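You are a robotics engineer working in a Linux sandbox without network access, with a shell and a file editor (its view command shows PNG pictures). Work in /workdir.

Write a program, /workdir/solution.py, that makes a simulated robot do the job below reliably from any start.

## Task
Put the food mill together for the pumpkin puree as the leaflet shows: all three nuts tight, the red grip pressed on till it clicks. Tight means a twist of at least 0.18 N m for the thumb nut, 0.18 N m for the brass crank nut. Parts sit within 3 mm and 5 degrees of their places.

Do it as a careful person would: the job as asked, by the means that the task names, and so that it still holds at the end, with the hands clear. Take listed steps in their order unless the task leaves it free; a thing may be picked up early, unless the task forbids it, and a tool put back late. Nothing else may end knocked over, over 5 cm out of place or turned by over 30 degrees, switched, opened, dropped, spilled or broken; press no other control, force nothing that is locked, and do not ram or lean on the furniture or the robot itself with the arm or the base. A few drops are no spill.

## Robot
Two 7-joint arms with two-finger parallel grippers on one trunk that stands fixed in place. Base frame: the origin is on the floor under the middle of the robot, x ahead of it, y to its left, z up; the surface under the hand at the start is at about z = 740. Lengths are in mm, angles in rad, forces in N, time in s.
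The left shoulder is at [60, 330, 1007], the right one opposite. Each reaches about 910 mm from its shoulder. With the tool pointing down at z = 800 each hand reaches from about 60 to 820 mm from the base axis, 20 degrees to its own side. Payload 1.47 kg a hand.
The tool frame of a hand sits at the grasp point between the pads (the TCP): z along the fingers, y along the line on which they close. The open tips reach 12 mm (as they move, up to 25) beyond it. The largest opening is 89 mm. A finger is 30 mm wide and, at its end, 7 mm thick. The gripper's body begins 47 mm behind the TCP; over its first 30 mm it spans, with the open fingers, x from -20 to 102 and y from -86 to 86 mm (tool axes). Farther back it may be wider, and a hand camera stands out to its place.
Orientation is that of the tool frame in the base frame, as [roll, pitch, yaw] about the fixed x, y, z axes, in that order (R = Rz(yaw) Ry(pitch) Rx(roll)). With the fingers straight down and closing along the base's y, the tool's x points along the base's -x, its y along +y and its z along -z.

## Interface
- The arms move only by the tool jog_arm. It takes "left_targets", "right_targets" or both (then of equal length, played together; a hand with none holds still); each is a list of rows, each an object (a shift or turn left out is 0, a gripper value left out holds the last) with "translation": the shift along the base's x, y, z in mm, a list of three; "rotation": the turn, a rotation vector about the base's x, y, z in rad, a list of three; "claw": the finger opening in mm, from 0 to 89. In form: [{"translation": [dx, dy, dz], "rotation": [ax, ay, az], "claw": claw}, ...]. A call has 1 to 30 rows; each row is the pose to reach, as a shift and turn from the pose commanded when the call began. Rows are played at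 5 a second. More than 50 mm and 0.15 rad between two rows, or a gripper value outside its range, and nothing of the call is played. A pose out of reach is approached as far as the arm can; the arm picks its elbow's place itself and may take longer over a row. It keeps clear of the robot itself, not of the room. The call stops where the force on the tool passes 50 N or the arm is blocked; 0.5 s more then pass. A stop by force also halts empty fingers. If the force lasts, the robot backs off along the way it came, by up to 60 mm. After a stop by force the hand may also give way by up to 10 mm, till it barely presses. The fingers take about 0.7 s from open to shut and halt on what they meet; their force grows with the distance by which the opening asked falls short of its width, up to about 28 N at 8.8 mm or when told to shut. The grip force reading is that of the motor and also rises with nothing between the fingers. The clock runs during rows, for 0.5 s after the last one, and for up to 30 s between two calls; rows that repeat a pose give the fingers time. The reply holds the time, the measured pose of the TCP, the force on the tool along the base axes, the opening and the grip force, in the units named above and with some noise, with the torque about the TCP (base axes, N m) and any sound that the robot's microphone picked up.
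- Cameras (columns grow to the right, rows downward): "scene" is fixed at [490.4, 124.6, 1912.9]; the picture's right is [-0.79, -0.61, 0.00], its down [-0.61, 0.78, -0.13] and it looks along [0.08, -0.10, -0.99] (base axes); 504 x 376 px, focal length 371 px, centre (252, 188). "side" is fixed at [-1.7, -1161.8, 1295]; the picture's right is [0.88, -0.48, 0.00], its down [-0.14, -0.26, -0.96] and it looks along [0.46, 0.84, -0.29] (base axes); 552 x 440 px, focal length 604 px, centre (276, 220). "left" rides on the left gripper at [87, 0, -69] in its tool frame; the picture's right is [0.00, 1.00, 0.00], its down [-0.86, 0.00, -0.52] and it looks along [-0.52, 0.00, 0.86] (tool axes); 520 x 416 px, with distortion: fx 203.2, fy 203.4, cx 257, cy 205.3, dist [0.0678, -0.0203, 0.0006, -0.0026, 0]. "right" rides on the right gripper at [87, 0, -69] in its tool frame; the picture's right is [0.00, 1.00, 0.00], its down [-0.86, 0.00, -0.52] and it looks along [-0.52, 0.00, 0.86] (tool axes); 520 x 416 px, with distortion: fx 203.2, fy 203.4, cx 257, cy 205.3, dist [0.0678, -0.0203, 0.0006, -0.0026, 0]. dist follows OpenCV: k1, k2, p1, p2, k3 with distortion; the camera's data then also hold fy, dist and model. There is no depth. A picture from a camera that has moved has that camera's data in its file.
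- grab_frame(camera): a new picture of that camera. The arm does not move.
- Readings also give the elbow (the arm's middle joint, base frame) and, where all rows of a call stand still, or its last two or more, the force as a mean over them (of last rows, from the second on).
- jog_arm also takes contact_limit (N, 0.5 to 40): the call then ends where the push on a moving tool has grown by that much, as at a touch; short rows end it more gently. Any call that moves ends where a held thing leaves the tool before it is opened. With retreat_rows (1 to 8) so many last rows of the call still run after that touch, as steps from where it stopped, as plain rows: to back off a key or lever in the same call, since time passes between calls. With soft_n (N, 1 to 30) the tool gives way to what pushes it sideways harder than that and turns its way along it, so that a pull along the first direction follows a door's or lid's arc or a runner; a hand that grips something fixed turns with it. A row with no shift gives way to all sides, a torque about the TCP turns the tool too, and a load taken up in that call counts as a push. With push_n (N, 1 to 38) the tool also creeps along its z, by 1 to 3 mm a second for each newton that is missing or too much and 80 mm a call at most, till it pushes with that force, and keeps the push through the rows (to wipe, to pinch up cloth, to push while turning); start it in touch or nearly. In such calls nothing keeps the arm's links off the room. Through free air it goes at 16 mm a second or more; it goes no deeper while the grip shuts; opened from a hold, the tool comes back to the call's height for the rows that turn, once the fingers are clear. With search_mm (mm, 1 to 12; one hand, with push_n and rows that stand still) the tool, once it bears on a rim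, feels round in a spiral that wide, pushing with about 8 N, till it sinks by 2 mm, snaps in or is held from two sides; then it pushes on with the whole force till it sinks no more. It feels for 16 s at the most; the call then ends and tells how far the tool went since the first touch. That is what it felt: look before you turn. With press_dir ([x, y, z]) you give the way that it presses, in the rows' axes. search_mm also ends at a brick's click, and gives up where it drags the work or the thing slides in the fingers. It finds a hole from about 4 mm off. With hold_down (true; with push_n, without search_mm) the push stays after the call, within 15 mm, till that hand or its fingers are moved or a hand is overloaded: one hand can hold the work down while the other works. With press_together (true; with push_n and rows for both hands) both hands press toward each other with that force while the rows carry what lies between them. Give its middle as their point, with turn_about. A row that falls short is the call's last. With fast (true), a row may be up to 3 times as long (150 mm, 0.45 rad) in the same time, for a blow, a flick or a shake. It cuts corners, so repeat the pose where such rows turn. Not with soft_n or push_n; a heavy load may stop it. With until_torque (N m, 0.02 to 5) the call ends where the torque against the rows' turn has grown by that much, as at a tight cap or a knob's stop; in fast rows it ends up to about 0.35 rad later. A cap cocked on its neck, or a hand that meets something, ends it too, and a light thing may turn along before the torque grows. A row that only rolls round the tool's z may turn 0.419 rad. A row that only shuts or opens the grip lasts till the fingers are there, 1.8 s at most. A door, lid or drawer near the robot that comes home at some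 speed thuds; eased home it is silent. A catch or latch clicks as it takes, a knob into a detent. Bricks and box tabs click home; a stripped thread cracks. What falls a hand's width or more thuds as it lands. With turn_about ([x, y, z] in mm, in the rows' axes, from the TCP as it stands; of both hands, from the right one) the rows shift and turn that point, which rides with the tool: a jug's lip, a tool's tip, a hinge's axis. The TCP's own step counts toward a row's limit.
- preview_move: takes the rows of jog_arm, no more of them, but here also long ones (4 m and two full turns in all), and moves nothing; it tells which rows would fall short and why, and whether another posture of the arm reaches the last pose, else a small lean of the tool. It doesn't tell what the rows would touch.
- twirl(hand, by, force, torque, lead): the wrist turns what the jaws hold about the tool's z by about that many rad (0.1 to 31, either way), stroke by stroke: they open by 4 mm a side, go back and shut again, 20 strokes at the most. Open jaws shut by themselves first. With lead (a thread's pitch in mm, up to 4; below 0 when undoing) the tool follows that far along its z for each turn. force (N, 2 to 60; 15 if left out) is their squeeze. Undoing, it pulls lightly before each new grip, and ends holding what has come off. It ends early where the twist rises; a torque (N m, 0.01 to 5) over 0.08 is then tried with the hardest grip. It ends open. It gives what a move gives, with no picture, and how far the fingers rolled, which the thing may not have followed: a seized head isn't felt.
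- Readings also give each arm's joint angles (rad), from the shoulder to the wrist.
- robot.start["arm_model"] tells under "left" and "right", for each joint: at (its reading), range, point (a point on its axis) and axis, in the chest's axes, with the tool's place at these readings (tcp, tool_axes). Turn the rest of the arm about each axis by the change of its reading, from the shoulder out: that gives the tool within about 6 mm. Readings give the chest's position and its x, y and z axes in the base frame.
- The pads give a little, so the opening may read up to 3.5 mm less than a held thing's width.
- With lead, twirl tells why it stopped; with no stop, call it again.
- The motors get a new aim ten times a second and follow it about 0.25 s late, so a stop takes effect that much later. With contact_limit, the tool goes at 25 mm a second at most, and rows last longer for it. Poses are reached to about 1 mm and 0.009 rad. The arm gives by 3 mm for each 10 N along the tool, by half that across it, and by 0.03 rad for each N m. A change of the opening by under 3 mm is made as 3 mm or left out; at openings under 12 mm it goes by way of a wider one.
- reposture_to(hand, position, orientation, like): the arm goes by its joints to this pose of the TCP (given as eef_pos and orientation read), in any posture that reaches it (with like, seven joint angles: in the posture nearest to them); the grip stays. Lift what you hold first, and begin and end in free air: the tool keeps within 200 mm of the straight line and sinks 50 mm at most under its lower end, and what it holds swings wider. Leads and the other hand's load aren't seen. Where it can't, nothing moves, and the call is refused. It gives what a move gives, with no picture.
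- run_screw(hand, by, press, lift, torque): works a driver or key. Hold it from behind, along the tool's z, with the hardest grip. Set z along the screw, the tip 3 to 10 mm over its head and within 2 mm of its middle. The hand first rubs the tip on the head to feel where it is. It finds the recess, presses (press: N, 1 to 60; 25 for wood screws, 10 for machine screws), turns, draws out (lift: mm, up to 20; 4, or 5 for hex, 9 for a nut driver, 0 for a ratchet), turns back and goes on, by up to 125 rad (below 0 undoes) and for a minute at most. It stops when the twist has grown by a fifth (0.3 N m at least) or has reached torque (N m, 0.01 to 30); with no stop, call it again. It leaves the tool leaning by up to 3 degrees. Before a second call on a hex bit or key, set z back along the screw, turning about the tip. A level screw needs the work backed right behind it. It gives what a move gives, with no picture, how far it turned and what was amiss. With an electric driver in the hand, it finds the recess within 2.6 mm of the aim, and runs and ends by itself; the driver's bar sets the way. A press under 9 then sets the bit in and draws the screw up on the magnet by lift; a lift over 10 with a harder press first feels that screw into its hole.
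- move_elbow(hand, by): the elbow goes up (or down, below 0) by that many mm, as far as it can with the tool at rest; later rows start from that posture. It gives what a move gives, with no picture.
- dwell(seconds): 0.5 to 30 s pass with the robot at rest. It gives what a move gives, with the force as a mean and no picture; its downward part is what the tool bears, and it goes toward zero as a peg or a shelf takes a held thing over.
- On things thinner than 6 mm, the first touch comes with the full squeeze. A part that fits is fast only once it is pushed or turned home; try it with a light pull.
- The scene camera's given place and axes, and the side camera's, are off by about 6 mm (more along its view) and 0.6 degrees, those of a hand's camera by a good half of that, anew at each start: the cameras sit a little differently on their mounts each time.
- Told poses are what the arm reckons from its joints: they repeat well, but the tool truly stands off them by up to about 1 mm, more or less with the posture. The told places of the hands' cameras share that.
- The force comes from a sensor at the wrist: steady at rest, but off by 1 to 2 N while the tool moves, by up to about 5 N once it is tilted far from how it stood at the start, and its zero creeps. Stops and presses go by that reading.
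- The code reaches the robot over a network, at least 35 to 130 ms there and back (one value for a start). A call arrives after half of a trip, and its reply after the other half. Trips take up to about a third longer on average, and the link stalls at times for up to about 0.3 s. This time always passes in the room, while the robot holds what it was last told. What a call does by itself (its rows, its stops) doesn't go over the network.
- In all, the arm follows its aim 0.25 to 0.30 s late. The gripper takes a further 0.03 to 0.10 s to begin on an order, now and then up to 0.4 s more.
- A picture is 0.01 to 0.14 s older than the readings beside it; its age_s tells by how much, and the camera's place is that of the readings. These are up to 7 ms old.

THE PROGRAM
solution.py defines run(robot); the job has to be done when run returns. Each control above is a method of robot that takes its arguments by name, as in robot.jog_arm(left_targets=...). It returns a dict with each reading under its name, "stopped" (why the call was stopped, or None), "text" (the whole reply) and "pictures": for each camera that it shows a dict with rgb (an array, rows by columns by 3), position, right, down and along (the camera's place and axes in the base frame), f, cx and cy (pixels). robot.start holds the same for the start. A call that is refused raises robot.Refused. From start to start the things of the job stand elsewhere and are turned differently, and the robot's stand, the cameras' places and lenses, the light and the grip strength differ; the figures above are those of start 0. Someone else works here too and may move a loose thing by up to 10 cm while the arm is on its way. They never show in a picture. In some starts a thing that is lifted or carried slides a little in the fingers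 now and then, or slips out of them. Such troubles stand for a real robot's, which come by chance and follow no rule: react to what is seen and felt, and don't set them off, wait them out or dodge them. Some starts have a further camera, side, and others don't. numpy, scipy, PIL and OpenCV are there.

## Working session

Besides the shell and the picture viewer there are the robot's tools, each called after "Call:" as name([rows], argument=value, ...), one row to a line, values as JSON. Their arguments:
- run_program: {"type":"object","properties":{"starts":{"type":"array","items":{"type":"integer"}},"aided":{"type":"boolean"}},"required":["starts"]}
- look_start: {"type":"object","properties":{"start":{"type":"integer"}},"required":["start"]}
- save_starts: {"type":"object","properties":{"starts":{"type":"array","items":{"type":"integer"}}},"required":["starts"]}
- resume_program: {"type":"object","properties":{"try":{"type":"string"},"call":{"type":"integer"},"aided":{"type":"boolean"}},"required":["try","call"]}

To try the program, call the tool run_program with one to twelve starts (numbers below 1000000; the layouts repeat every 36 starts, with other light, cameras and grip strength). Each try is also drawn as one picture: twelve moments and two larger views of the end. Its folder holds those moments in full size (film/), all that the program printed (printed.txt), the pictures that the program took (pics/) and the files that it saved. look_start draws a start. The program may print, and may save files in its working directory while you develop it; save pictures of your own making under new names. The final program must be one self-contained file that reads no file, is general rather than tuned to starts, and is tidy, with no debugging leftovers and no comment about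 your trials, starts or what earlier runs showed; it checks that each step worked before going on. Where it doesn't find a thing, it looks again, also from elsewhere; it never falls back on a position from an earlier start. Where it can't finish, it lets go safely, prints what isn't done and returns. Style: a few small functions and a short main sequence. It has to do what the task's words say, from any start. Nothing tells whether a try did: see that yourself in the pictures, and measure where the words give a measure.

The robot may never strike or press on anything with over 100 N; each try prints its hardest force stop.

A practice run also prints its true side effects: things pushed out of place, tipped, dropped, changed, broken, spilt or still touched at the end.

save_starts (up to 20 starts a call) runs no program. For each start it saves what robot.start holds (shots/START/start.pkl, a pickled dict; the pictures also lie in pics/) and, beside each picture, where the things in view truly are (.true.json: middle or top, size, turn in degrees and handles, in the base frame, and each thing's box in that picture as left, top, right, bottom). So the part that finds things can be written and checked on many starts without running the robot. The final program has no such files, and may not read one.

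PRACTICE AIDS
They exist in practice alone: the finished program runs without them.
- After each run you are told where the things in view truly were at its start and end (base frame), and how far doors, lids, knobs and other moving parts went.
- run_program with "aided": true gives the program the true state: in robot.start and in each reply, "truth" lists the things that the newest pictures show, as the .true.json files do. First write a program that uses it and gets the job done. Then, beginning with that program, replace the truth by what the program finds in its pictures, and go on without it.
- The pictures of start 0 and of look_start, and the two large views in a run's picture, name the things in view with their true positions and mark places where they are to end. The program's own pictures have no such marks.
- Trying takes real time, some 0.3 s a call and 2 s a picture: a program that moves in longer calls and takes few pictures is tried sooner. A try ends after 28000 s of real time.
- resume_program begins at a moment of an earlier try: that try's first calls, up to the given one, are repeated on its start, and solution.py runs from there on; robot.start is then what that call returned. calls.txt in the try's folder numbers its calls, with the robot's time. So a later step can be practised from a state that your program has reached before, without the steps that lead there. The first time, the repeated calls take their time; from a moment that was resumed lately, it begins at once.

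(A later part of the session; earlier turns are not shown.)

```bash
cd /workdir; cat src/50_plan.py src/60_look.py
```

```text
# ---------------------------------------------------------------- planning

@dataclass
class Hold:
    """The ways to grip a part."""
    width: float
    zone: tuple                     # the stretch of its z that the pads are to bear on
    levels: tuple                   # how high over its bottom the fingers may end
    pitches: range                  # how far the fingers may lean off its z, in degrees
    spins: tuple = tuple(around(24))
    offsets: tuple = (0,)           # along its x
    twins: tuple = (np.eye(4),)     # the ways round that serve alike

    @property
    def opening(self):
        return round(self.width + 18)

    def grasp(self, level, pitch, spin=0.0, offset=0.0):
        """A tool pose in the part's frame."""
        hand = hand_pose((offset, 0, 0), spin, radians(pitch)) @ shift(z=9 - fingertip(self.width))
        return shift(z=level - self.lowest(hand, round(self.width))) @ hand

    @staticmethod
    def lowest(hand, gap):
        return min(apply(hand, pad.corners)[:, 2].min() for pad in hand_shape(gap)[:2])

    def grasps(self, pose, floor):
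        """The grasps of the part at this pose that keep off the floor, and how poorly each of them bears."""
        for twin, level, pitch, spin, offset in product(self.twins, self.levels, self.pitches, self.spins, self.offsets):
            hand = pose @ twin @ self.grasp(level, pitch, spin, offset)
            up = UP - hand[:3, 1] * hand[2, 1]
            if hand[2, 2] > 0 or up[2] < 0.3:
                continue
            lowest = min(self.lowest(hand, gap) for gap in (round(self.width), self.opening))
            grasp = inv(pose) @ shift(*up / up[2] * max(floor + 0.8 - lowest, 0)) @ hand
            x, _, z = apply(inv(grasp) @ twin, np.linspace((offset, 0, self.zone[0]), (offset, 0, self.zone[1]), 20)).T
            bears = np.mean((abs(x) < 14) & (abs(fingertip(self.width) - 12.5 - z) < 12))
            poorly = max(1 - bears * max(np.ptp(self.zone) / 9, 1), 0)
            if poorly < 0.6:
                yield grasp, 2 * poorly + 0.004 * abs(offset - self.offsets[0])


@dataclass
class Seat:
    """Where a part goes."""
    host: Thing
    x: float                        # along the host's x
    height: float                   # of its bottom over the table
    entry: float                    # how far above that it first meets the mill
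    spins: tuple = tuple(around(24))
    travel: float = 0               # how far it goes down when it is fastened

    @property
    def home(self):
        return shift(z=-self.travel) @ self.pose

    @property
    def pose(self):
        x, y, _ = apply(self.host.pose, (self.x, 0, TABLE + self.height + self.entry - self.host.pose[2, 3]))
        return shift(x, y, TABLE + self.height) @ turn(z=twist(self.host.pose))


NUT_HOLD = Hold(25.2, (5, 15), (2.5, -1), range(-88, 89, 8))
PIN_HOLD = Hold(8, (12, 25), (13,), range(48, 81, 8), offsets=(PIN,))
HOLDS = {DISC: Hold(18, (5, 21), (10, 6), range(-24, 25, 8)),
         PADDLE: Hold(11.6, (62, 87), (62,), range(-24, 49, 8)),
         SLEEVE: Hold(22, (20, 47), (28, 18), range(-88, 89, 8), twins=(np.eye(4), shift(z=47) @ DOWN)),
         BAR: Hold(28, (0, 6), (0.8,), range(-15, 16, 5), (0, pi), (0, -20, 20, -40, 40)),
         CRANK: Hold(24, (0, 10), (2,), range(-24, 25, 8), (0, pi), (30, 18, 42)),
         GRIP: Hold(27.6, (28, 38), (20,), range(-88, 89, 8)),
         **dict.fromkeys((*THUMB_NUTS, BRASS_NUT), NUT_HOLD)}
SEATS = {DISC: Seat(BOWL, 0, 33, 0),
         PADDLE: Seat(DISC, 0, 36.3, 18, (0,)),
         SLEEVE: Seat(PADDLE, 0, 66, 78),
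         BAR: Seat(BOWL, 0, 113.4, 31, (0, pi)),
         THUMB_NUTS[0]: Seat(BOWL, STUD, 126.8, 5, travel=6.8),
         THUMB_NUTS[1]: Seat(BOWL, -STUD, 126.8, 5, travel=6.8),
         CRANK: Seat(PADDLE, 0, 123.5, 21, (0,)),
         BRASS_NUT: Seat(PADDLE, 0, 139, 5, travel=5.5),
         GRIP: Seat(CRANK, PIN, 135, 13.5, travel=1.5)}
APPROACH = shift(z=-55)
NOTCH = 0.133           # the turn between the poses of an arc


def effort(arm, poses, ground, gap, rise=0.0):
    """How awkward each tool pose is; infinite where it or the pose so much above is out of reach, or it hits something."""
    lean, outward = tilt(poses @ DOWN), arm.outward(poses)
    roll = abs(wrap(twist(poses @ DOWN) - outward))
    sideways = sin(lean) * sin(heading(poses[:, :3, 2]) - outward)
    stretch = np.maximum(arm.stretch(poses), arm.stretch(shift(z=rise) @ poses))
    cost = (0.3 * lean + 0.6 * lean ** 2 + 0.4 * sideways ** 2 + 0.03 * roll ** 2 + np.maximum(-poses[:, 2, 0], 0)
            + 0.2 * stretch / REACH + 0.03 * np.maximum(stretch + 8 - REACH, 0)
            + np.maximum(-arm.wrist(poses)[:, 1] / arm.shoulder[1], 0))
    able = ((stretch < REACH) & (roll < 2.45) & (lean < 1.55) & (norm(arm.wrist(poses)[:, :2], axis=1) > 230)
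            & (poses[:, 1, 3] / arm.shoulder[1] > -0.7))
    if able.any():
        pads, rest = (apply(poses[able], points) for points in hand_points(gap))
        wrist = (poses[able, :3, 3] - 247 * poses[able, :3, 2] - np.outer(45 + 76 * sin(lean[able]), UP))[:, None]
        rest = np.hstack([rest, wrist + [(x, y, 0) for x, y in product((-25, 0, 25), repeat=2)]])
        hits, close, near = (overlap > 0 for overlap in ground.overlaps(np.hstack([pads, rest])))
        low = rest[:, len(hand_points(gap)[1]) // 8:, 2].min(1) - TABLE
        room = np.minimum(low - 10, arm.room(poses[able], hand_points(gap)[1]))
        cost[able] += np.where(hits | (room < 8), np.inf, close + 0.3 * near + np.maximum(1 - room / 40, 0))
    return np.where(able, cost, np.inf)


def plan_carry(arms, part, goals, rise, sweep, avoid):
    """The cheapest way to take the part to one of the goals: its cost, the arm, the grasp and the goal.

    Grasps whose fingers close along one of the directions in avoid are shunned.
    """
    hold, ground, best = HOLDS[part], Ground(known(part)), (np.inf,)
    floor = max(apply(part.pose, part.points)[:, 2].min(), TABLE)
    grasps, costs = map(np.array, zip(*hold.grasps(part.pose, floor)))
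    hands, goals = part.pose @ grasps, np.concatenate([goals @ twin for twin in hold.twins])
    costs += sweep.clutter(apply(hands, hand_points(hold.opening)[0]), floor)
    costs += sum(2 * (hands[:, :3, 1] @ direction) ** 8 for direction in avoid)
    for arm in arms:
        picks = costs + np.maximum(*(effort(arm, hands @ back, ground, hold.opening, 40) for back in (np.eye(4), APPROACH)))
        for index in picks.argsort():
            if picks[index] >= best[0]:
                break
            totals = picks[index] + effort(arm, goals @ grasps[index], ground, hold.opening, rise)
            if totals.min() < best[0]:
                best = totals.min(), arm, grasps[index], goals[totals.argmin()]
    return best


def stopovers(part, tip, sweep):
    """Poses at this tip on a free spot of the table that both arms reach, from which the part is easy to mount."""
    ground, seat, goals = Ground(known(part)), SEATS[part], []
    spots = np.array([shift(x, y) for x, y in product(range(420, 561, 15), range(-180, 181, 15))])
    room = np.array([(r * cos(a), r * sin(a), TABLE) for r in range(0, 50, 4) for a in around(48)])
    for toward in (-pi / 2, -pi / 4, 0, pi / 4, pi / 2) if tip else (twist(seat.pose),):
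        attitude = turn(z=toward) @ turn(y=radians(tip))
        covered = apply(spots, np.vstack([room, apply(rest(part, attitude), part.points[::4])]) * (1, 1, 0) + TABLE * UP)
        costs = (10 * (ground.overlaps(covered)[-1] > 0) + sweep.clutter(covered, TABLE)
                 + norm(spots[:, :2, 3] - (470, 0), axis=1) / 1500)
        if costs.min() < 10:
            goals += [spots[costs.argmin()] @ rest(part, attitude @ turn(z=spin)) for spin in seat.spins]
    return np.array(goals).reshape(-1, 4, 4)


def turning_arc(arm, nut, ground):
    """The best run of free tool poses that grip the nut and go clockwise round it; and its worth."""
    base, best = shift(*SEATS[nut].home[:3, 3]), (0, None)
    for pitch in range(0, 33, 8):
        poses = np.array([base @ NUT_HOLD.grasp(3.5, pitch, arm.outward(base) + a) for a in np.arange(2.39, -2.4, -NOTCH)])
        blocked = effort(arm, poses, ground, NUT_HOLD.opening, 35) > 1.5
        for run in np.split(np.arange(len(poses)), np.flatnonzero(np.diff(blocked)) + 1):
            worth = np.sqrt(len(run)) * (1.3 if pitch == 0 else 1 - pitch / 100)
            if not blocked[run[0]] and len(run) > 4 and worth > best[0]:
                best = worth, poses[run]
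    return best


def plan_steadying(arms):
    """Which arm holds the crank by its pin, with which grasp, and the arc on which the other one turns the brass nut."""
    hands = np.array([CRANK.pose @ grasp for grasp, _ in PIN_HOLD.grasps(CRANK.pose, TABLE)])
    ground, best = Ground(known()), (-np.inf,)
    for arm in arms:
        costs = np.maximum(*(effort(arm, hands @ back, ground, 30, 40) for back in (np.eye(4), APPROACH)))
        for hand, cost in zip(hands[costs < 3], costs[costs < 3]):
            body = apply(hand, np.vstack([block.skin(5) for block in hand_shape(30)]))
            worth, arc = turning_arc(arm.other, BRASS_NUT, Ground(known(), body + (0, 0, 6)))
            if worth and min(worth, 5) - cost > best[0]:
                best = min(worth, 5) - cost, arm, inv(CRANK.pose) @ hand, arc
    return best[1:]
# ---------------------------------------------------------------- looking round

FLAT = (20, 20, 0.01, 1e-5, 1e-5, 0.3)
NUDGES = np.array([shift(x, y) @ turn(z=yaw / 50) for x, y, yaw in product(range(-18, 19, 2), range(-18, 19, 2), range(-8, 9))])
TURNS = np.array([turn(z=yaw) for yaw in around(240)])


def nearest(arms, place):
    return min(arms, key=lambda arm: norm(arm.shoulder - place))


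def overview(arms, attempt=0):
    """Views of the whole table, from other places at each attempt."""
    views = []
    for arm in arms:
        for x, y in (400, 300), (670, 320), (680, 150), (480, 70):
            place = np.array([x + 25 * sin(2 * attempt), (y - 40 * sin(attempt) ** 2) * np.sign(arm.shoulder[1]), 1000])
            arm.travel(hand_pose(place, 0, 0.3 + x / 3000), 89)
            views.append(arm.look())
    return views


def close_views(arm, place, attempt=0):
    """Two views from above of what lies at this place."""
    views, height = [], max([930] + [thing.place[2] + 75 for thing in known() if thing.mounted])
    sides = place[:2] - (70, 0) + np.outer((-80, 80), (sin(attempt), cos(attempt)))
    for x, y in sorted(sides, key=lambda side: norm(side - arm.pose[:2, 3])):
        ahead = np.clip(x, 400, 750)
        arm.travel(hand_pose((ahead, min(y, arm.wall - 135), height), 0, np.clip(0.45 + (x - ahead) / 280, 0, 0.75)), 89)
        views.append(arm.look())
    return views


def calibrate(arm):
    """Corrects the arm's camera, and the bowl's pose, by three views of the bowl."""
    toward = (BOWL.place - arm.shoulder)[:2]
    place, views, results = (*arm.shoulder[:2] + toward * min(1, 640 / norm(toward)), 965), [], []
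    for roll in -1.7, 0, 1.7:
        arm.travel(hand_pose(place, heading(toward) + roll), 89)
        views.append(arm.look())
    for depth in range(-10, 11, 5):
        arm.camera_error = shift(z=depth)
        pose = fit(BOWL, BOWL.pose, views, slack=FLAT, reaches=(10, 8, 6, 5, 4, 3, 2, 2), calibrate=arm)
        results.append((match(BOWL, pose, views)[0], pose, arm.camera_error))
    share, BOWL.pose, arm.camera_error = max(results, key=lambda result: result[0])
    return share > 0.45


def find_wall(views):
    """The y of the wall on the left: its foot is a dark line all along the table."""
    x, y = np.meshgrid(np.arange(420, 950, 6), np.arange(400, 900, 3))
    dips, across = [], np.ones((21, 1))
    for view in views:
        pixels = view.project(np.dstack([x, y, 0 * x + TABLE]))
        light = np.log(sample(view.image.mean(2), pixels) + 15)
        seen = cv2.erode(sample(view.clear, pixels, cv2.INTER_NEAREST), across)
        dips.append(np.ma.masked_where(seen == 0, cv2.morphologyEx(light, cv2.MORPH_BLACKHAT, across)))
    dips = np.ma.hstack(dips)
    darkness = np.ma.median(dips, axis=1).filled(0) * (dips.count(1) > 40)
    return y[darkness.argmax(), 0] if darkness.max() > 0.15 else None


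def find_fixtures(arms):
    """Finds the wall, the bowl and the leaflets and corrects the cameras; gives the views of the table."""
    for attempt in range(3):
        views, BOWL.pose = overview(arms, attempt), None
        share, BOWL.pose = find(BOWL, Sweep(views, TABLE_AREA), [], 3, FLAT)
        if share and all(calibrate(arm) for arm in arms[::-1]):
            break
    else:
        raise Failed('the bowl was not found')
    wall = find_wall([view for view in views if view.eye[1] > 0])
    for arm in arms:
        arm.wall = wall or arm.wall
    for leaflet in LEAFLETS:
        share, pose = find(leaflet, Sweep(views, LEAFLET_AREA, known()), known(), 2, FLAT)
        leaflet.pose = pose if share > 0.35 else None
    return views


def find_parts(views, first=None, wrong=()):
    """Finds all loose parts anew, beginning with first, which is not at any of the wrong places."""
    loose = sorted((part for part in PARTS if not part.mounted), key=lambda part: part is not first)
    sweep = Sweep(views, TABLE_AREA, known(*loose))
    for part in loose:
        part.pose = None
    for part in loose:
        share, pose = find(part, sweep, known(), 12 if part in (PADDLE, SLEEVE, first) else 5,
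                           wrong=wrong if part is first else ())
        part.pose = pose if share > (0.05 if part is first else 0.2) else None


def stand_upright(part, views):
    """Sets the part's pose upright where the views agree with that about as well."""
    if tilt(part.pose) < 0.2:
        pose = shift(*part.place) @ turn(z=twist(part.pose)) @ shift(*-np.array(part.middle))
        pose = fit(part, pose, views, known(part), (5, 5, 5, 1e-4, 1e-4, 0.2))
        if match(part, pose, views, known(part))[0] > match(part, part.pose, views, known(part))[0] - 0.04:
            part.pose = pose


def locate(arms, part):
    """Finds a loose part from close by, searching the table again where it is not there; gives the close views."""
    wrong = []
    for attempt in range(5):
        if part.pose is None:
            find_parts(overview(arms, attempt + 1), part, wrong)
        if part.pose is not None:
            place, part.pose = part.place, None
            views = close_views(nearest(arms, place), place, attempt)
            share, pose = find(part, Sweep(views, (place[:2] - 125, place[:2] + 125), known()), known())
            if share > 0.34 - 0.03 * attempt:
                part.pose = pose
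                stand_upright(part, views)
                return views
            if share < 0.2:
                wrong.append(place)
    raise Failed(f'the {part.name} was not found')


def move_mill(pose):
    change = pose @ inv(BOWL.pose)
    for thing in [BOWL, *(part for part in PARTS if part.mounted)]:
        thing.pose = change @ thing.pose


def locate_mill(arms):
    """Finds the bowl again, in case it was moved; gives close views of it."""
    for attempt in range(4):
        views = close_views(nearest(arms, BOWL.place), BOWL.place, attempt)
        if refit_mill(views, 0.45 - 0.04 * attempt):
            return views
        share, pose = find(BOWL, Sweep(overview(arms, attempt), TABLE_AREA), [], 3, FLAT)
        if share > 0.2:
            move_mill(pose)
    raise Failed('the bowl was not found')


def refit_mill(views, least=0.3):
    """Updates the mill's pose, which may have been nudged; tells whether the views bear it out."""
    others = [thing for thing in known(BOWL) if not thing.mounted]
    if match(BOWL, BOWL.pose, views, others)[1] < 100:
        return True
    starts = likeliest(BOWL, BOWL.pose, views, others, about(BOWL.pose[:3, 3], NUDGES), 3)
    share, pose = best_fit(BOWL, [BOWL.pose, *starts], views, others, (3, 3, 0.01, 1e-5, 1e-5, 0.03))
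    if share > least:
        move_mill(pose)
    return share > least


def refit_part(part, views):
    """Updates the pose of a part in the mill, which may have turned or gone down; gives its match."""
    seat = SEATS[part]
    starts = [shift(z=-down) @ seat.pose for down in {0, seat.travel / 2, seat.travel}]
    if part in (PADDLE, CRANK):
        starts = [part.pose, *likeliest(part, part.pose, views, (), about(BOWL.pose[:3, 3], TURNS), 3)]
    share, pose = best_fit(part, starts, views, known(part), (1, 1, 0.4, 0.01, 0.01, 0.15))
    if share > 0.25:
        if part is CRANK and GRIP.mounted:
            GRIP.pose = pose @ inv(part.pose) @ GRIP.pose
        part.pose = pose
    return share


def inspect(arm, *parts):
    """Takes a look to update the poses of the mill and of these parts in it."""
    view = arm.look()
    if not refit_mill([view]):
        raise Failed('the bowl is not where it was')
    for part in parts:
        if refit_part(part, [view]) < 0.25:
            raise Failed(f'the {part.name} is not in its place')


def refit_load(arm, view):
    """Updates how the part lies in the fingers, where it may have slid or swung, and takes it out of the view."""
    part, pads, results = arm.load, arm.pose @ shift(z=15), []
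    for index, (slide, swing) in enumerate([(0, 0), *product((0, 4, 8), (0, -0.2, 0.2))]):
        start = shift(z=-slide) @ pads @ turn(y=swing) @ inv(pads) @ part.pose
        slack = (2, 0.7, 1, 0.03, 0.1, 0.03) if index else (2, 0.7, 0.4, 0.015, 0.015, 0.03)
        pose = fit(part, start, [view], slack=slack, axes=arm.pose[:3, :3], reaches=(6, 5, 4, 3, 2, 2))
        results.append((match(part, pose, [view])[0] - 0.06 * bool(index), pose))
    part.pose = max(results, key=lambda result: result[0])[1]
    arm.held = inv(arm.pose) @ part.pose
    view.blank(view.clear, part)
```

```bash
cd /workdir; cat src/70_steps.py src/80_run.py; cat src/90_debug.py; cat dev/lg.sh
```

```text
# ---------------------------------------------------------------- putting parts in place

def pick(arm, part, grasp, views, avoid):
    """Takes the part up. Where the fingers land on something, the way that they close is added to avoid."""
    hold, others = HOLDS[part], known(part)
    arm.travel(part.pose @ grasp @ APPROACH, hold.opening)
    view, lean = arm.look(), 0.1 if tilt(part.pose) > 0.02 else 1e-4
    pose = fit(part, part.pose, [view, *views], others, (3, 3, 2, lean, lean, 0.1))
    if match(part, pose, [view], others)[0] < 0.2:
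        raise Failed(f'the {part.name} is not where it was')
    part.pose = pose
    if arm.feel(pose @ grasp):
        if norm((arm.pose - pose @ grasp)[:3, 3]) > 0.35 * np.ptp(hold.zone):
            avoid.append(arm.pose[:3, 1])
            raise Failed(f'something is in the way beside the {part.name}')
        arm.play([shift(z=1) @ arm.pose])
    if not arm.shut_on(hold.width):
        raise Failed(f'the fingers missed the {part.name}')
    arm.load, arm.held, arm.origin = part, inv(arm.pose) @ pose, pose


def set_down(arm, goal):
    """Puts the held part on the table."""
    arm.travel(shift(z=25) @ goal @ inv(arm.held))
    refit_load(arm, arm.look())
    arm.feel(shift(z=-20) @ goal @ inv(arm.held), 3)
    arm.let_go()


def line_up(arm, spin):
    """Looks at the held part and the mill; gives the tool pose at which the part is on its seat."""
    view, seat = arm.look(), SEATS[arm.load]
    refit_load(arm, view)
    if not refit_mill([view]):
        raise Failed('the bowl is not where it was')
    if seat.host is not BOWL:
        refit_part(seat.host, [view])
    return seat.pose @ spin @ inv(arm.held)


def insert(arm, goal):
    """Lowers the held part onto its seat and lets go."""
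    part = arm.load
    seat = SEATS[part]
    spin, hover = inv(seat.pose) @ goal, shift(z=seat.entry + 6)
    arm.travel(shift(z=max(seat.entry + 25, 125 - seat.height)) @ goal @ inv(arm.held))
    for _ in range(3):
        arm.feel(hover @ line_up(arm, spin))
        target = line_up(arm, spin)
        arm.follow(arm.way_to(hover @ target))
        if lower(arm, target[2, 3]):
            arm.let_go()
            return
        arm.play(arm.way_to(shift(z=target[2, 3] + seat.entry + 20 - arm.pose[2, 3]) @ arm.pose, 10))
    raise Failed(f'the {part.name} does not go onto its seat')


def lower(arm, height):
    """Feels down, and for the hole where it meets a rim, till the tool bears at this height; tells whether it does."""
    for _ in range(4):
        if not arm.feel(shift(z=height - 7 - arm.pose[2, 3]) @ arm.pose):
            return False
        if arm.pose[2, 3] < height + 1.8:
            return True
        before = arm.pose[2, 3]
        held = arm.play([arm.pose] * 3, push_n=6, search_mm=3, press_dir=[0, 0, -1])
        if arm.pose[2, 3] < height + (3.5 if held else 1.8):
            return True
        if arm.pose[2, 3] > before - 2:
            return False
    return False


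def sits(part, views):
    """Whether the views show the part on its seat; if so, it is taken to be there."""
    before, seat = part.pose, SEATS[part]
    part.pose, part.mounted = seat.pose, True
    part.mounted = refit_mill(views) and refit_part(part, views) > 0.25
    if not part.mounted:
        part.pose = before
    elif part is BAR:
        part.pose = seat.pose
    return part.mounted


def carry(arms, part, avoid):
    """Takes the part to its seat, or to a stopover where it can't get there as it lies."""
    seat, views = SEATS[part], locate(arms, part)
    sweep = Sweep(views, (part.place[:2] - 90, part.place[:2] + 90), known())
    goals = np.array([seat.pose @ turn(z=spin) for spin in seat.spins])
    plan, direct = plan_carry(arms, part, goals, seat.entry + 25, sweep, avoid), True
    if plan[0] > 4:
        middle = Sweep(close_views(nearest(arms, part.place), np.array([470, 0, 0])), ((300, -330), (690, 330)), known())
        for tip in part.tips[-1:] if part is GRIP else (0, part.tips[-1]):
            other = plan_carry(arms, part, stopovers(part, tip, middle), 40, sweep, avoid)
            if other[0] + 1 < plan[0]:
                plan, direct = other, False
    if plan[0] == np.inf:
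        raise Failed(f'the {part.name} lies where no hand can take it')
    _, arm, grasp, goal = plan
    pick(arm, part, grasp, views, avoid)
    (insert if direct else set_down)(arm, goal)
    arm.rise(45)
    if direct and not sits(part, [arm.look()]):
        raise Failed(f'the {part.name} is not seen on its seat')


# ---------------------------------------------------------------- fastening

TIGHT = 0.2             # the torque in N m that a nut has to stand


def pivot(pose):
    """The point between the fingertips through which the axis of a gripped nut runs."""
    return apply(pose, (0, 0, fingertip(NUT_HOLD.width) - 9))


def strokes(arm, arc, push, most):
    """Turns the nut between the fingers by so much at most, in steps that shorten as the torque grows.

    The hand gives way sideways, lest it drag the mill. Tells whether the nut got tight.
    """
    stride, last = 3 if tilt(arc[0] @ DOWN) < 0.01 else 1, len(arc) - 1
    at, torque, surplus = len(arc) // 2, TIGHT, 0
    while most > 0 and surplus < 0.12:
        back = shift(*(pivot(arm.pose) - pivot(arc[0]))[:2]) @ arc
        arm.follow([*back[at:0:-stride], back[0]])
        if not arm.shut_on(NUT_HOLD.width):
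            raise Failed('the nut is not between the fingers')
        at = 0
        while at < last and most > 0 and surplus < 0.12:
            count = min(int(np.clip(50 * (TIGHT + 0.05 - torque), 2, 12)), last - at)
            eased = pivot(arm.pose) + GIVE * (arm.strain[:3] - push * UP)
            step = shift(*eased - pivot(arc[0])) @ arc[at:at + count + 1]
            if arm.play([*step[:-1:stride], step[-1], step[-1]]):
                raise Failed('the hand was stopped while it turned a nut')
            torque = arm.strain[5] + np.cross(arm.pose[:3, 3] - pivot(arm.pose), arm.strain[:3])[2] / 1000
            at, most, surplus = at + count, most - count * NOTCH, max(surplus + torque - TIGHT, 0)
        arm.let_go(12)
    return surplus >= 0.12


def screw(arm, nut, arc, push, most):
    """Brings the fingers round the nut and turns it along the arc; tells whether it is down and tight."""
    middle = len(arc) // 2
    arm.travel(shift(z=35) @ arc[middle], NUT_HOLD.opening)
    inspect(arm, nut)
    arc = shift(*(nut.pose[:3, 3] - pivot(arc[0]))[:2]) @ arc
    if arm.feel(arc[middle]):
        raise Failed(f'the fingers do not get round the {nut.name}')
    tight = strokes(arm, arc, push, most)
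    arm.rise(35)
    arm.follow(arm.way_to(shift(z=35) @ arc[middle]))
    inspect(arm, nut)
    return tight and nut.pose[2, 3] < SEATS[nut].pose[2, 3] - 2


def screw_alone(arms, nut, push, most):
    """Turns the nut with the arm that has more room round it."""
    ground = Ground(known(nut))
    (worth, arc), arm = max(((turning_arc(arm, nut, ground), arm) for arm in arms), key=lambda plan: plan[0][0])
    if not worth:
        raise Failed(f'no hand can turn the {nut.name}')
    return screw(arm, nut, arc, push, most)


def fasten_bar(arms, nut):
    if not screw_alone(arms, nut, 3, 60):
        raise Failed(f'the {nut.name} did not get tight')


def fasten_crank(arms, nut):
    """Runs the brass nut down, then tightens it while the other hand holds the crank by its pin."""
    if nut.pose[2, 3] > SEATS[nut].pose[2, 3] - 2:
        screw_alone(arms, nut, 10, 30)
    set_crank(arms, 0.15)
    plan = plan_steadying(arms)
    if not plan:
        raise Failed('no hand can hold the crank')
    helper, grasp, arc = plan
    helper.travel(CRANK.pose @ grasp @ APPROACH, 30)
    inspect(helper, CRANK)
    if helper.feel(CRANK.pose @ grasp) or not helper.shut_on(PIN_HOLD.width):
        raise Failed('the fingers missed the crank')
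    helper.steadying = True
    if not screw(helper.other, nut, arc, 10, 50):
        raise Failed(f'the {nut.name} did not get tight')
    helper.other.park()
    helper.let_go()
    helper.follow(helper.way_to(helper.pose @ APPROACH, 15))


def set_crank(arms, tolerance):
    """Turns the crank, and the paddle with it, till it lies along the bar."""
    for _ in range(7):
        views = locate_mill(arms)
        if refit_part(CRANK, views) < 0.25:
            raise Failed('the crank is not in its place')
        play = wrap(twist(CRANK.pose) - twist(PADDLE.pose)) if refit_part(PADDLE, views) > 0.25 else 0
        off = wrap(twist(BOWL.pose) - twist(CRANK.pose) + np.clip(play, -0.14, 0.14) / 2)
        if abs(off) < tolerance:
            return
        swing = about(BOWL.pose[:3, 3], np.array([turn(z=a) for a in spread(0, np.clip(off, -1.2, 1.2), 0.06)]))
        sweep = Sweep(views, (CRANK.place[:2] - 90, CRANK.place[:2] + 90), known())
        plan = plan_carry(arms, CRANK, swing[-1:] @ CRANK.pose, 40, sweep, [])
        if plan[0] == np.inf:
            raise Failed('no hand can turn the crank')
        _, arm, grasp, _ = plan
        arm.travel(CRANK.pose @ grasp @ APPROACH, HOLDS[CRANK].opening)
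        if arm.feel(CRANK.pose @ grasp) or not arm.shut_on(HOLDS[CRANK].width):
            raise Failed('the fingers missed the crank')
        arm.play(shift(*GIVE * arm.strain[:3]) @ swing @ arm.pose)
        arm.let_go()
        arm.rise(45)
    raise Failed('the crank does not stay along the bar')


def fasten_grip(arms, grip):
    """Presses the grip on with shut fingers, harder and harder till it clicks."""
    top = shift(*apply(grip.pose, (0, 0, 42)))
    hands = np.array([top @ hand_pose((0, 0, 0), yaw, lean) @ shift(z=-fingertip(0))
                      for yaw, lean in product(around(24), radians((0, 8, 16)))])
    costs = np.array([effort(arm, hands, Ground(known(grip)), 0, 20) for arm in arms])
    which, index = np.unravel_index(costs.argmin(), costs.shape)
    arm, hand = arms[which], inv(top) @ hands[index]
    arm.travel(shift(z=30) @ top @ hand, 0)
    inspect(arm, CRANK, grip)
    top = shift(*apply(grip.pose, (0, 0, 42)))
    arm.follow(arm.way_to(shift(z=8) @ top @ hand))
    if not arm.feel(shift(z=-8) @ top @ hand):
        raise Failed(f'the fingers missed the {grip.name}')
    for force in range(12, 37, 4):
        arm.play([arm.pose] * 8, push_n=force, press_dir=[0, 0, -1])
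        clicked = 'click' in arm.text
        if clicked:
            break
    arm.play(arm.way_to(shift(z=GIVE * force + 25) @ arm.pose, 4))
    if not clicked:
        raise Failed(f'the {grip.name} did not click')
# ---------------------------------------------------------------- the job

STEPS = [(DISC, None), (PADDLE, None), (SLEEVE, None), (BAR, None), *[(nut, fasten_bar) for nut in THUMB_NUTS],
         (CRANK, None), (BRASS_NUT, fasten_crank), (GRIP, fasten_grip)]


def withdraw(arms):
    """Puts back what the hands carry, lets go of all else and takes them out of the way."""
    for arm in sorted(arms, key=lambda arm: arm.steadying):
        if arm.load:
            with suppress(Failed):
                set_down(arm, arm.origin)
        if arm.load:
            arm.feel(shift(z=TABLE - arm.pose[2, 3]) @ arm.pose)
        arm.let_go()
        arm.park()


def assemble(arms, part, fasten):
    """Mounts a part and fastens it, trying again after mishaps."""
    avoid = []
    for _ in range(8):
        try:
            if not part.mounted:
                carry(arms, part, avoid)
            if part.mounted:
                return fasten and fasten(arms, part)
        except Failed as trouble:
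            print(f'Trying again: {trouble}.')
            withdraw(arms)
            sits(part, locate_mill(arms))
    raise Failed(f'the {part.name} could not be fitted')


def run(robot):
    arms = left, right = Arm(robot, 'left'), Arm(robot, 'right')
    left.other, right.other = right, left
    for thing in THINGS:
        thing.pose, thing.mounted = None, False
    to_do = list(STEPS)
    try:
        find_parts(find_fixtures(arms))
        while to_do:
            assemble(arms, *to_do[0])
            del to_do[0]
        set_crank(arms, radians(2))
    except Failed as trouble:
        print(f'Not done: {", ".join(part.name for part, _ in to_do) or "the crank along the bar"} ({trouble}).')
    with suppress(Failed):
        withdraw(arms)


# ================================================================ debug appendix
import pickle, time, traceback
np.set_printoptions(precision=1, suppress=True, linewidth=250)
_MAXFAIL, _MAXWALL = 4, 4500
_LOG, _VIEWS, _S = open('log.txt', 'w'), open('views.pkl', 'wb'), dict(n=0, t=0, truth={}, t0=time.time(), depth=0)
_NM = {'bowl': 'food mill bowl', 'sieve disc': 'sieve disc', 'paddle': 'mill paddle', 'cross bar': 'cross bar', 'crank': 'mill crank', 'red grip': 'crank grip',
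       'brass nut': 'brass crank nut', 'first thumb nut': 'thumb nut', 'second thumb nut': 'thumb nut', 'sleeve': 'bearing sleeve', 'leaflet': 'leaflet'}
_CEN = {'bowl': (-25.5, 11, 66), 'sieve disc': (0, 0, 10.5), 'paddle': (0, 16, 54), 'cross bar': (0, 0, 3), 'crank': (33, 0, 12.5), 'red grip': (0, 0, 21), 'sleeve': (0, 0, 23.5), 'leaflet': (96, 0, 133)}


def _log(*a):
    print('%4d t%.0f w%.0f' % (_S['n'], _S['t'], time.time() - _S['t0']), ' ' * _S['depth'], *a, file=_LOG, flush=True)


def _desc(t, pose=None):
    pose = t.pose if pose is None else pose
    if pose is None:
        return t.name + ' None'
    c = apply(pose, _CEN.get(t.name, (0, 0, 7.5)))
    s = '%s %s y%.1f t%.1f' % (t.name, c, np.degrees(twist(pose)), np.degrees(tilt(pose)))
    T = _S['truth'].get(_NM[t.name])
    if T:
        x = min(T, key=lambda x: norm(c - x['centre']))
        s += ' ERR %s (y%d t%d)' % (c - x['centre'], x['yaw'], x['tilt'])
    return s


class _Proxy:
    def __init__(self, robot):
        self.r, self.start, self.Refused = robot, robot.start, robot.Refused

    def __getattr__(self, name):
        def call(**kw):
            try:
                o = getattr(self.r, name)(**kw)
            except self.Refused as e:
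                _log('REFUSED', name, str(e)[:300])
                raise
            _S['n'] += 1
            if time.time() - _S['t0'] > _MAXWALL:
                raise RuntimeError('dev guard: time')
            _S['t'] = o.get('time', _S['t'])
            if o.get('truth') and name == 'grab_frame':
                for k in {t['name'] for t in o['truth']}:
                    _S['truth'][k] = [t for t in o['truth'] if t['name'] == k]
            if name != 'grab_frame':
                h = 'left' if 'left_targets' in kw or kw.get('hand') == 'left' else 'right'
                extra = [l[:200] for l in o['text'].split('\n') if l and not l.startswith(('left_', 'right_', 'chest', 'time', 'stops so', 'left joints', 'right joints', 'truth'))]
                _log('.', h[0], len(kw.get(h + '_targets', [])) or name[:3], {k: v for k, v in kw.items() if 'targets' not in k and k not in ('press_dir', 'position', 'orientation', 'like', 'hand')} or '', np.array(o[h + '_eef_pos']), np.degrees(o[h + '_orientation']),
                     'F', o[h + '_wrist_force'], 'T', o[h + '_torque'], 'g', o[h + '_finger_gap'], 'q', np.array(o[h + '_joint angles']), 'Ey', o[h + '_elbow'][1], extra or '')
            return o
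        return call


_look = Arm.look


def _look2(arm):
    v = _look(arm)
    v.n = _S['n']
    p = dict(v.lens)
    p['rgb'] = cv2.imencode('.png', p['rgb'])[1]
    pickle.dump(dict(n=v.n, picture=p, side=arm.side, pose=arm.pose, gap=arm.gap, error=arm.camera_error, truth=dict(_S['truth']), load=arm.load and THINGS.index(arm.load),
                     poses=[t.pose for t in THINGS], mounted=[t.mounted for t in THINGS]), _VIEWS)
    _VIEWS.flush()
    _log('look', arm.side)
    return v


Arm.look = _look2


def _trace(name, after=None, before=None):
    f = globals()[name]

    def g(*a, **kw):
        if before:
            _log('>', name, before(*a, **kw))
        _S['depth'] += 1
        try:
            r = f(*a, **kw)
        except Failed as e:
            _log('FAILED in', name, e)
            if e is not _S.get('last'):
                _S['last'], _S['fails'] = e, _S.get('fails', 0) + 1
            if _S['fails'] >= _MAXFAIL or 'blocked' in str(e):
                raise RuntimeError('dev guard')
            raise
        finally:
            _S['depth'] -= 1
        if after:
            _log('=', name, after(r, *a, **kw))
        return r
    globals()[name] = g


_match = match


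def match(*a):
    _S['match'] = r = _match(*a)
    return r


def _plan(r, arms, part, *a):
    if len(r) < 2:
        return 'none'
    return '%.2f %s lean %.0f>%.0f yaw %.0f>%.0f goal %s' % (r[0], r[1].side, *[np.degrees(f(p @ r[2] @ DOWN)) for f in (tilt, twist) for p in (part.pose, r[3])], r[3][:3, 3])


_trace('find', lambda r, t, *a, **k: '%.2f %s' % (r[0], _desc(t, r[1]) if r[1] is not None else t.name))
_trace('calibrate', lambda r, arm: '%s %s %s %s' % (r, arm.camera_error[:3, 3], np.degrees(rotation_vector(arm.camera_error)), _desc(BOWL)))
_trace('find_wall', lambda r, v: r)
_trace('stand_upright', lambda r, t, v: _desc(t))
_bf = best_fit


def best_fit(*a):
    r = _bf(*a)
    _S['match'] = r[0], _S['match'][1]
    return r


_trace('refit_mill', lambda r, *a: '%s m%.2f/%d %s' % (r, *_S['match'], _desc(BOWL)))
_trace('refit_part', lambda r, t, *a: 'm%.2f/%d %s' % (r, _S['match'][1], _desc(t)))
_trace('refit_load', lambda r, arm, v: 'from %s moved %s %s %s' % (_S['held'][:3, 3], (arm.held - _S['held'])[:3, 3], np.degrees(rotation_vector(arm.held @ inv(_S['held']))), _desc(arm.load)))
_rl = refit_load


def refit_load(arm, view):
    _S['held'] = arm.held
    clear = view.clear.copy()
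    _rl(arm, view)
    clear, view.clear = view.clear, clear
    _log('  load match %.2f/%d' % _match(arm.load, arm.load.pose, [view]))
    view.clear = clear


_trace('plan_carry', _plan)
_trace('pick', lambda r, arm, part, *a: 'm%.2f gap %.1f %s' % (_S['match'][0], arm.gap, _desc(part)), lambda arm, part, *a: part.name)
_trace('insert', lambda r, *a: '', lambda *a: '')
_trace('set_down', None, lambda *a: '')
_trace('lower', lambda r, arm, h: '%s above %.1f' % (r, arm.pose[2, 3] - h))
_trace('sits', lambda r, t, v: '%s %s' % (r, t.name))
_trace('assemble', lambda r, arms, t, f: 'DONE ' + t.name, lambda arms, t, f: t.name)
_trace('screw', lambda r, arm, t, *a: '%s %s' % (r, t.name), lambda arm, t, arc, *a: '%s arc %d pitch %.0f' % (arm.side, len(arc), np.degrees(tilt(arc[0] @ DOWN))))
_trace('set_crank', lambda *a: 'SET', lambda *a: '')
_trace('carry')
_trace('locate', None, lambda arms, t: t.name)
for _n in 'fasten_bar', 'fasten_crank', 'fasten_grip':
    _trace(_n, None, lambda *a: '')
STEPS = [(p, f and globals()[f.__name__]) for p, f in STEPS]
_run = run


def run(robot):
    try:
        _run(_Proxy(robot))
    except Exception:
        _log(traceback.format_exc())
        print('CRASH', traceback.format_exc()[-300:])
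    _log('END')
#!/bin/bash
# lg.sh RUN START from to : compact log
awk -v a=${3:-0} -v b=${4:-99999} '($1+0>=a && $1+0<=b) || $1 !~ /^[0-9]+$/' /workdir/runs/$1_start$2/log.txt | sed -E "s/ T \[[^]]*\]//; s/ q \[[^]]*\]//; s/ +/ /g; s/\[ /[/g; s/ \]/]/g; s/the force on the tool changed by as much as was asked.*/TOUCH/; s/'contact_limit'/cl/; s/ w[0-9]+ / /" | cut -c1-${W:-200}
```

```bash
cd /workdir; for s in 1 34; do echo == $s; grep -v '^ *[0-9]* t[0-9]* w[0-9]* *\. ' runs/018_start$s/log.txt | grep -E 'refit_mill|FAILED|> screw|= screw|DONE|lower' | sed -E 's/ +/ /g; s/ w[0-9]+//; s/= refit_mill//' | cut -c1-130; done
```

```text
== 1
 51 t104  True m0.61/374 bowl [675.9 -36.4 806. ] y-89.7 t0.0 ERR [-1.1 -1.4 -0. ] (y-90 t0)
 53 t111  True m0.39/60 bowl [675.9 -36.4 806. ] y-89.7 t0.0 ERR [-1.1 -1.4 -0. ] (y-90 t0)
 55 t114 = lower True above -0.6
 58 t117  True m0.52/269 bowl [676. -36.4 806. ] y-89.6 t0.0 ERR [-1. -1.4 -0. ] (y-90 t0)
 58 t117 = assemble DONE sieve disc
 74 t143  True m0.64/421 bowl [675.7 -34.1 806. ] y-90.1 t0.0 ERR [-1.3 0.9 -0. ] (y-90 t0)
 76 t149  True m0.57/383 bowl [675.8 -34.1 806. ] y-90.1 t0.0 ERR [-1.2 0.9 -0. ] (y-90 t0)
 78 t154 = lower True above -1.0
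 81 t157  True m0.58/414 bowl [675.8 -34. 806. ] y-90.0 t0.0 ERR [-1.2 1. -0. ] (y-90 t0)
 81 t157 = assemble DONE paddle
 101 t188  True m0.60/439 bowl [675.6 -33.9 806. ] y-90.2 t0.0 ERR [-1.4 1.1 -0. ] (y-90 t0)
 103 t192  True m0.53/455 bowl [675.3 -33.7 806. ] y-90.2 t0.0 ERR [-1.7 1.3 -0. ] (y-90 t0)
 106 t204 = lower True above -1.0
 109 t207  True m0.44/427 bowl [674.9 -33.7 806. ] y-90.1 t0.0 ERR [-2.1 1.3 -0. ] (y-90 t0)
 109 t207 = assemble DONE sleeve
 126 t235  True m0.65/271 bowl [676.4 -36.1 806. ] y-89.7 t0.0 ERR [-0.6 -1.1 -0. ] (y-90 t0)
 128 t238  True m0.58/271 bowl [676.3 -36.1 806. ] y-89.7 t0.0 ERR [-0.7 -1.1 -0. ] (y-90 t0)
 130 t244 = lower True above -0.9
 133 t247  True m0.59/532 bowl [676.2 -36.1 806. ] y-89.7 t0.0 ERR [-0.8 -1.1 -0. ] (y-90 t0)
 133 t247 = assemble DONE cross bar
 149 t274  True m0.53/342 bowl [676.4 -33.5 806. ] y-90.1 t0.0 ERR [-0.6 1.5 -0. ] (y-90 t0)
 151 t278  True m0.52/287 bowl [676.3 -33.8 806. ] y-89.9 t0.0 ERR [-0.7 1.2 -0. ] (y-90 t0)
 154 t285 = lower True above -2.4
 157 t288  True m0.58/302 bowl [676.4 -34.8 806. ] y-89.4 t0.0 ERR [-0.6 0.2 -0. ] (y-90 t0)
 157 t288 > screw right arc 37 pitch 0
 160 t291  True m0.55/289 bowl [676.2 -35. 806. ] y-89.1 t0.0 ERR [-0.8 0. -0. ] (y-90 t0)
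 225 t411  True m0.53/292 bowl [677.3 -37.3 806. ] y-92.4 t0.0 ERR [-0.7 -0.3 -0. ] (y-92 t0)
 225 t411 = screw True first thumb nut
 225 t411 = assemble DONE first thumb nut
 234 t424 FAILED in pick the second thumb nut is not where it was
 234 t424 FAILED in carry the second thumb nut is not where it was
 243 t435  True m0.63/994 bowl [676.8 -36.8 806. ] y-92.5 t0.0 ERR [-1.2 0.2 -0. ] (y-92 t0)
 243 t435  True m0.65/906 bowl [676.8 -36.7 806. ] y-92.5 t0.0 ERR [-1.2 0.3 -0. ] (y-92 t0)
 259 t464  True m0.56/375 bowl [678. -38.9 806. ] y-92.1 t0.0 ERR [-0. -1.9 -0. ] (y-92 t0)
 261 t467  True m0.53/340 bowl [678. -39.2 806. ] y-92.1 t0.0 ERR [-0. -2.2 -0. ] (y-92 t0)
 263 t471 = lower True above 1.2
 266 t474  True m0.64/346 bowl [678. -39.3 806. ] y-92.1 t0.0 ERR [-0. -2.3 -0. ] (y-92 t0)
 266 t474 FAILED in carry the second thumb nut is not seen on its seat
 275 t486  True m0.65/905 bowl [676.7 -36.4 806. ] y-92.5 t0.0 ERR [-1.3 0.6 -0. ] (y-92 t0)
 275 t486  True m0.65/905 bowl [676.7 -36.4 806. ] y-92.5 t0.0 ERR [-1.3 0.6 -0. ] (y-92 t0)
 319 t558  True m0.58/371 bowl [677. -39.1 806. ] y-92.1 t0.0 ERR [-1. -2.1 -0. ] (y-92 t0)
 321 t561  True m0.57/343 bowl [677.1 -38.8 806. ] y-92.0 t0.0 ERR [-0.9 -1.8 -0. ] (y-92 t0)
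 323 t566 = lower True above -3.6
 326 t569  True m0.59/355 bowl [676.7 -38.1 806. ] y-91.8 t0.0 ERR [-1.3 -1.1 -0. ] (y-92 t0)
 326 t569 > screw left arc 37 pitch 0
 331 t577  True m0.57/335 bowl [677.6 -38.4 806. ] y-91.8 t0.0 ERR [-0.4 -1.4 -0. ] (y-92 t0)
 419 t740  False m0.25/369 bowl [677.6 -38.4 806. ] y-91.8 t0.0 ERR [16.6 -4.4 -0. ] (y-107 t0)
 419 t740 FAILED in screw the bowl is not where it was
 419 t740 FAILED in fasten_bar the bowl is not where it was
 428 t752  False m0.17/928 bowl [677.6 -38.4 806. ] y-91.8 t0.0 ERR [16.6 -4.4 -0. ] (y-107 t0)
 455 t789  True m0.63/757 bowl [659.8 -32.9 806. ] y-106.8 t0.0 ERR [-1.2 1.1 0. ] (y-107 t0)
 455 t789  True m0.63/758 bowl [659.8 -32.9 806. ] y-106.7 t0.0 ERR [-1.2 1.1 0. ] (y-107 t0)
 455 t789 > screw left arc 37 pitch 0
 460 t799  True m0.67/347 bowl [661.2 -35.6 806. ] y-106.3 t0.0 ERR [ 0.2 -1.6 0. ] (y-107 t0)
 467 t813 FAILED in screw the hand was stopped while it turned a nut
== 34
 52 t106  True m0.60/394 bowl [676.5 -34.3 806. ] y-90.3 t0.0 ERR [-0.5 0.7 0. ] (y-90 t0)
 54 t113  True m0.46/86 bowl [676.5 -34.3 806. ] y-90.3 t0.0 ERR [-0.5 0.7 0. ] (y-90 t0)
 56 t116 = lower True above -0.2
 59 t119  True m0.48/267 bowl [676.6 -34.2 806. ] y-90.4 t0.0 ERR [-0.4 0.8 0. ] (y-90 t0)
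 59 t119 = assemble DONE sieve disc
 75 t148  True m0.62/383 bowl [676.7 -36. 806. ] y-90.1 t0.0 ERR [-0.3 -1. 0. ] (y-90 t0)
 77 t153  True m0.56/356 bowl [676.9 -36.2 806. ] y-90.1 t0.0 ERR [-0.1 -1.2 -0. ] (y-90 t0)
 79 t158 = lower True above -2.4
 82 t160  True m0.57/343 bowl [677. -36.2 806. ] y-90.1 t0.0 ERR [-0. -1.2 -0. ] (y-90 t0)
 82 t160 = assemble DONE paddle
 97 t189  True m0.57/428 bowl [677. -35.9 806. ] y-90.2 t0.0 ERR [ 0. -0.9 -0. ] (y-90 t0)
 99 t192  True m0.57/436 bowl [677.2 -36.3 806. ] y-90.3 t0.0 ERR [ 0.2 -1.3 -0. ] (y-90 t0)
 102 t205 = lower True above -1.7
 105 t208  True m0.44/430 bowl [676.8 -35.8 806. ] y-90.1 t0.0 ERR [-0.2 -0.8 -0. ] (y-90 t0)
 105 t208 = assemble DONE sleeve
 121 t231  True m0.69/223 bowl [676.2 -34.1 806. ] y-90.3 t0.0 ERR [-0.8 0.9 -0. ] (y-90 t0)
 123 t234  True m0.65/210 bowl [676.4 -34.5 806. ] y-90.3 t0.0 ERR [-0.6 0.5 -0. ] (y-90 t0)
 125 t240 = lower True above -0.8
 128 t242  True m0.59/375 bowl [676.4 -34.4 806. ] y-90.4 t0.0 ERR [-0.6 0.6 -0. ] (y-90 t0)
 128 t242 = assemble DONE cross bar
 144 t268  True m0.54/356 bowl [677.3 -36.4 806. ] y-90.1 t0.0 ERR [ 0.3 -1.4 -0. ] (y-90 t0)
 146 t271  True m0.51/291 bowl [677.4 -36.6 806. ] y-90.0 t0.0 ERR [ 0.4 -1.6 -0. ] (y-90 t0)
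 149 t290 = lower True above -2.6
 152 t294  True m0.55/378 bowl [669.7 -43.7 806. ] y-88.2 t0.0 ERR [ 0.7 -1.7 -0. ] (y-88 t0)
 152 t294 > screw right arc 37 pitch 0
 155 t297  True m0.54/260 bowl [669.3 -43.9 806. ] y-88.0 t0.0 ERR [ 0.3 -1.9 -0. ] (y-88 t0)
 249 t463  True m0.52/253 bowl [675.4 -48.4 806. ] y-97.8 t0.0 ERR [ 0.4 -1.4 -0. ] (y-98 t0)
 249 t463 = screw True first thumb nut
 249 t463 = assemble DONE first thumb nut
 264 t485  True m0.66/161 bowl [676. -47.4 806. ] y-97.7 t0.0 ERR [ 1. -0.4 -0. ] (y-98 t0)
 266 t488  True m0.68/178 bowl [675.8 -47.9 806. ] y-97.6 t0.0 ERR [ 0.8 -0.9 -0. ] (y-98 t0)
 268 t492 = lower True above -1.8
 271 t495  True m0.58/212 bowl [675.8 -47.4 806. ] y-98.0 t0.0 ERR [ 0.8 -0.4 -0. ] (y-98 t0)
 271 t495 > screw left arc 37 pitch 0
 276 t504  True m0.61/379 bowl [674.7 -46.1 806. ] y-98.2 t0.0 ERR [-0.3 0.9 -0. ] (y-98 t0)
 371 t674  True m0.46/389 bowl [659.8 -35.9 806. ] y-107.6 t0.0 ERR [-1.2 2.1 -0. ] (y-110 t0)
 371 t674 FAILED in screw the second thumb nut is not in its place
 371 t674 FAILED in fasten_bar the second thumb nut is not in its place
 380 t686  True m0.56/847 bowl [661.2 -38.6 806. ] y-109.7 t0.0 ERR [ 0.2 -0.6 -0. ] (y-110 t0)
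 380 t686  True m0.56/849 bowl [661.2 -38.6 806. ] y-109.7 t0.0 ERR [ 0.2 -0.6 -0. ] (y-110 t0)
 380 t686 > screw left arc 37 pitch 0
 385 t695  True m0.68/373 bowl [660.4 -37.1 806. ] y-109.8 t0.0 ERR [-0.6 0.9 -0. ] (y-110 t0)
 413 t744  True m0.65/384 bowl [656.1 -33.3 806. ] y-117.7 t0.0 ERR [-0.9 0.7 -0. ] (y-118 t0)
 413 t744 = screw True second thumb nut
 413 t744 = assemble DONE second thumb nut
 423 t759 FAILED in pick something is in the way beside the crank
 423 t759 FAILED in carry something is in the way beside the crank
 432 t770  True m0.59/827 bowl [656.8 -34.8 806. ] y-117.7 t0.0 ERR [-0.2 -0.8 -0. ] (y-118 t0)
 432 t770  True m0.58/762 bowl [656.8 -34.8 806. ] y-117.6 t0.0 ERR [-0.2 -0.8 -0. ] (y-118 t0)
 453 t803  True m0.53/323 bowl [656. -33.5 806. ] y-117.7 t0.0 ERR [-1. 0.5 -0. ] (y-118 t0)
 455 t806  True m0.53/316 bowl [656.3 -33.4 806. ] y-117.8 t0.0 ERR [-0.7 0.6 -0. ] (y-118 t0)
 458 t814 = lower True above -2.0
 461 t817  True m0.53/338 bowl [656.3 -33.5 806. ] y-117.8 t0.0 ERR [-0.7 0.5 -0. ] (y-118 t0)
 461 t817 = assemble DONE crank
 477 t844  True m0.62/321 bowl [656.7 -34.5 806. ] y-117.6 t0.0 ERR [-0.3 -0.5 -0. ] (y-118 t0)
 479 t847  True m0.63/315 bowl [657. -34.6 806. ] y-117.6 t0.0 ERR [-0. -0.6 -0. ] (y-118 t0)
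 481 t851 = lower True above -0.9
 484 t854  True m0.60/343 bowl [656.4 -34.9 806. ] y-117.6 t0.0 ERR [ 0.4 -0.9 -0. ] (y-118 t0)
 484 t854 FAILED in carry the brass nut is not seen on its seat
 493 t866  True m0.53/763 bowl [656.6 -34.9 806. ] y-117.7 t0.0 ERR [ 0.6 -0.9 -0. ] (y-118 t0)
 493 t866  True m0.53/763 bowl [656.6 -34.9 806. ] y-117.7 t0.0 ERR [ 0.6 -0.9 -0. ] (y-118 t0)
 585 t980 FAILED in locate the brass nut was not found
```

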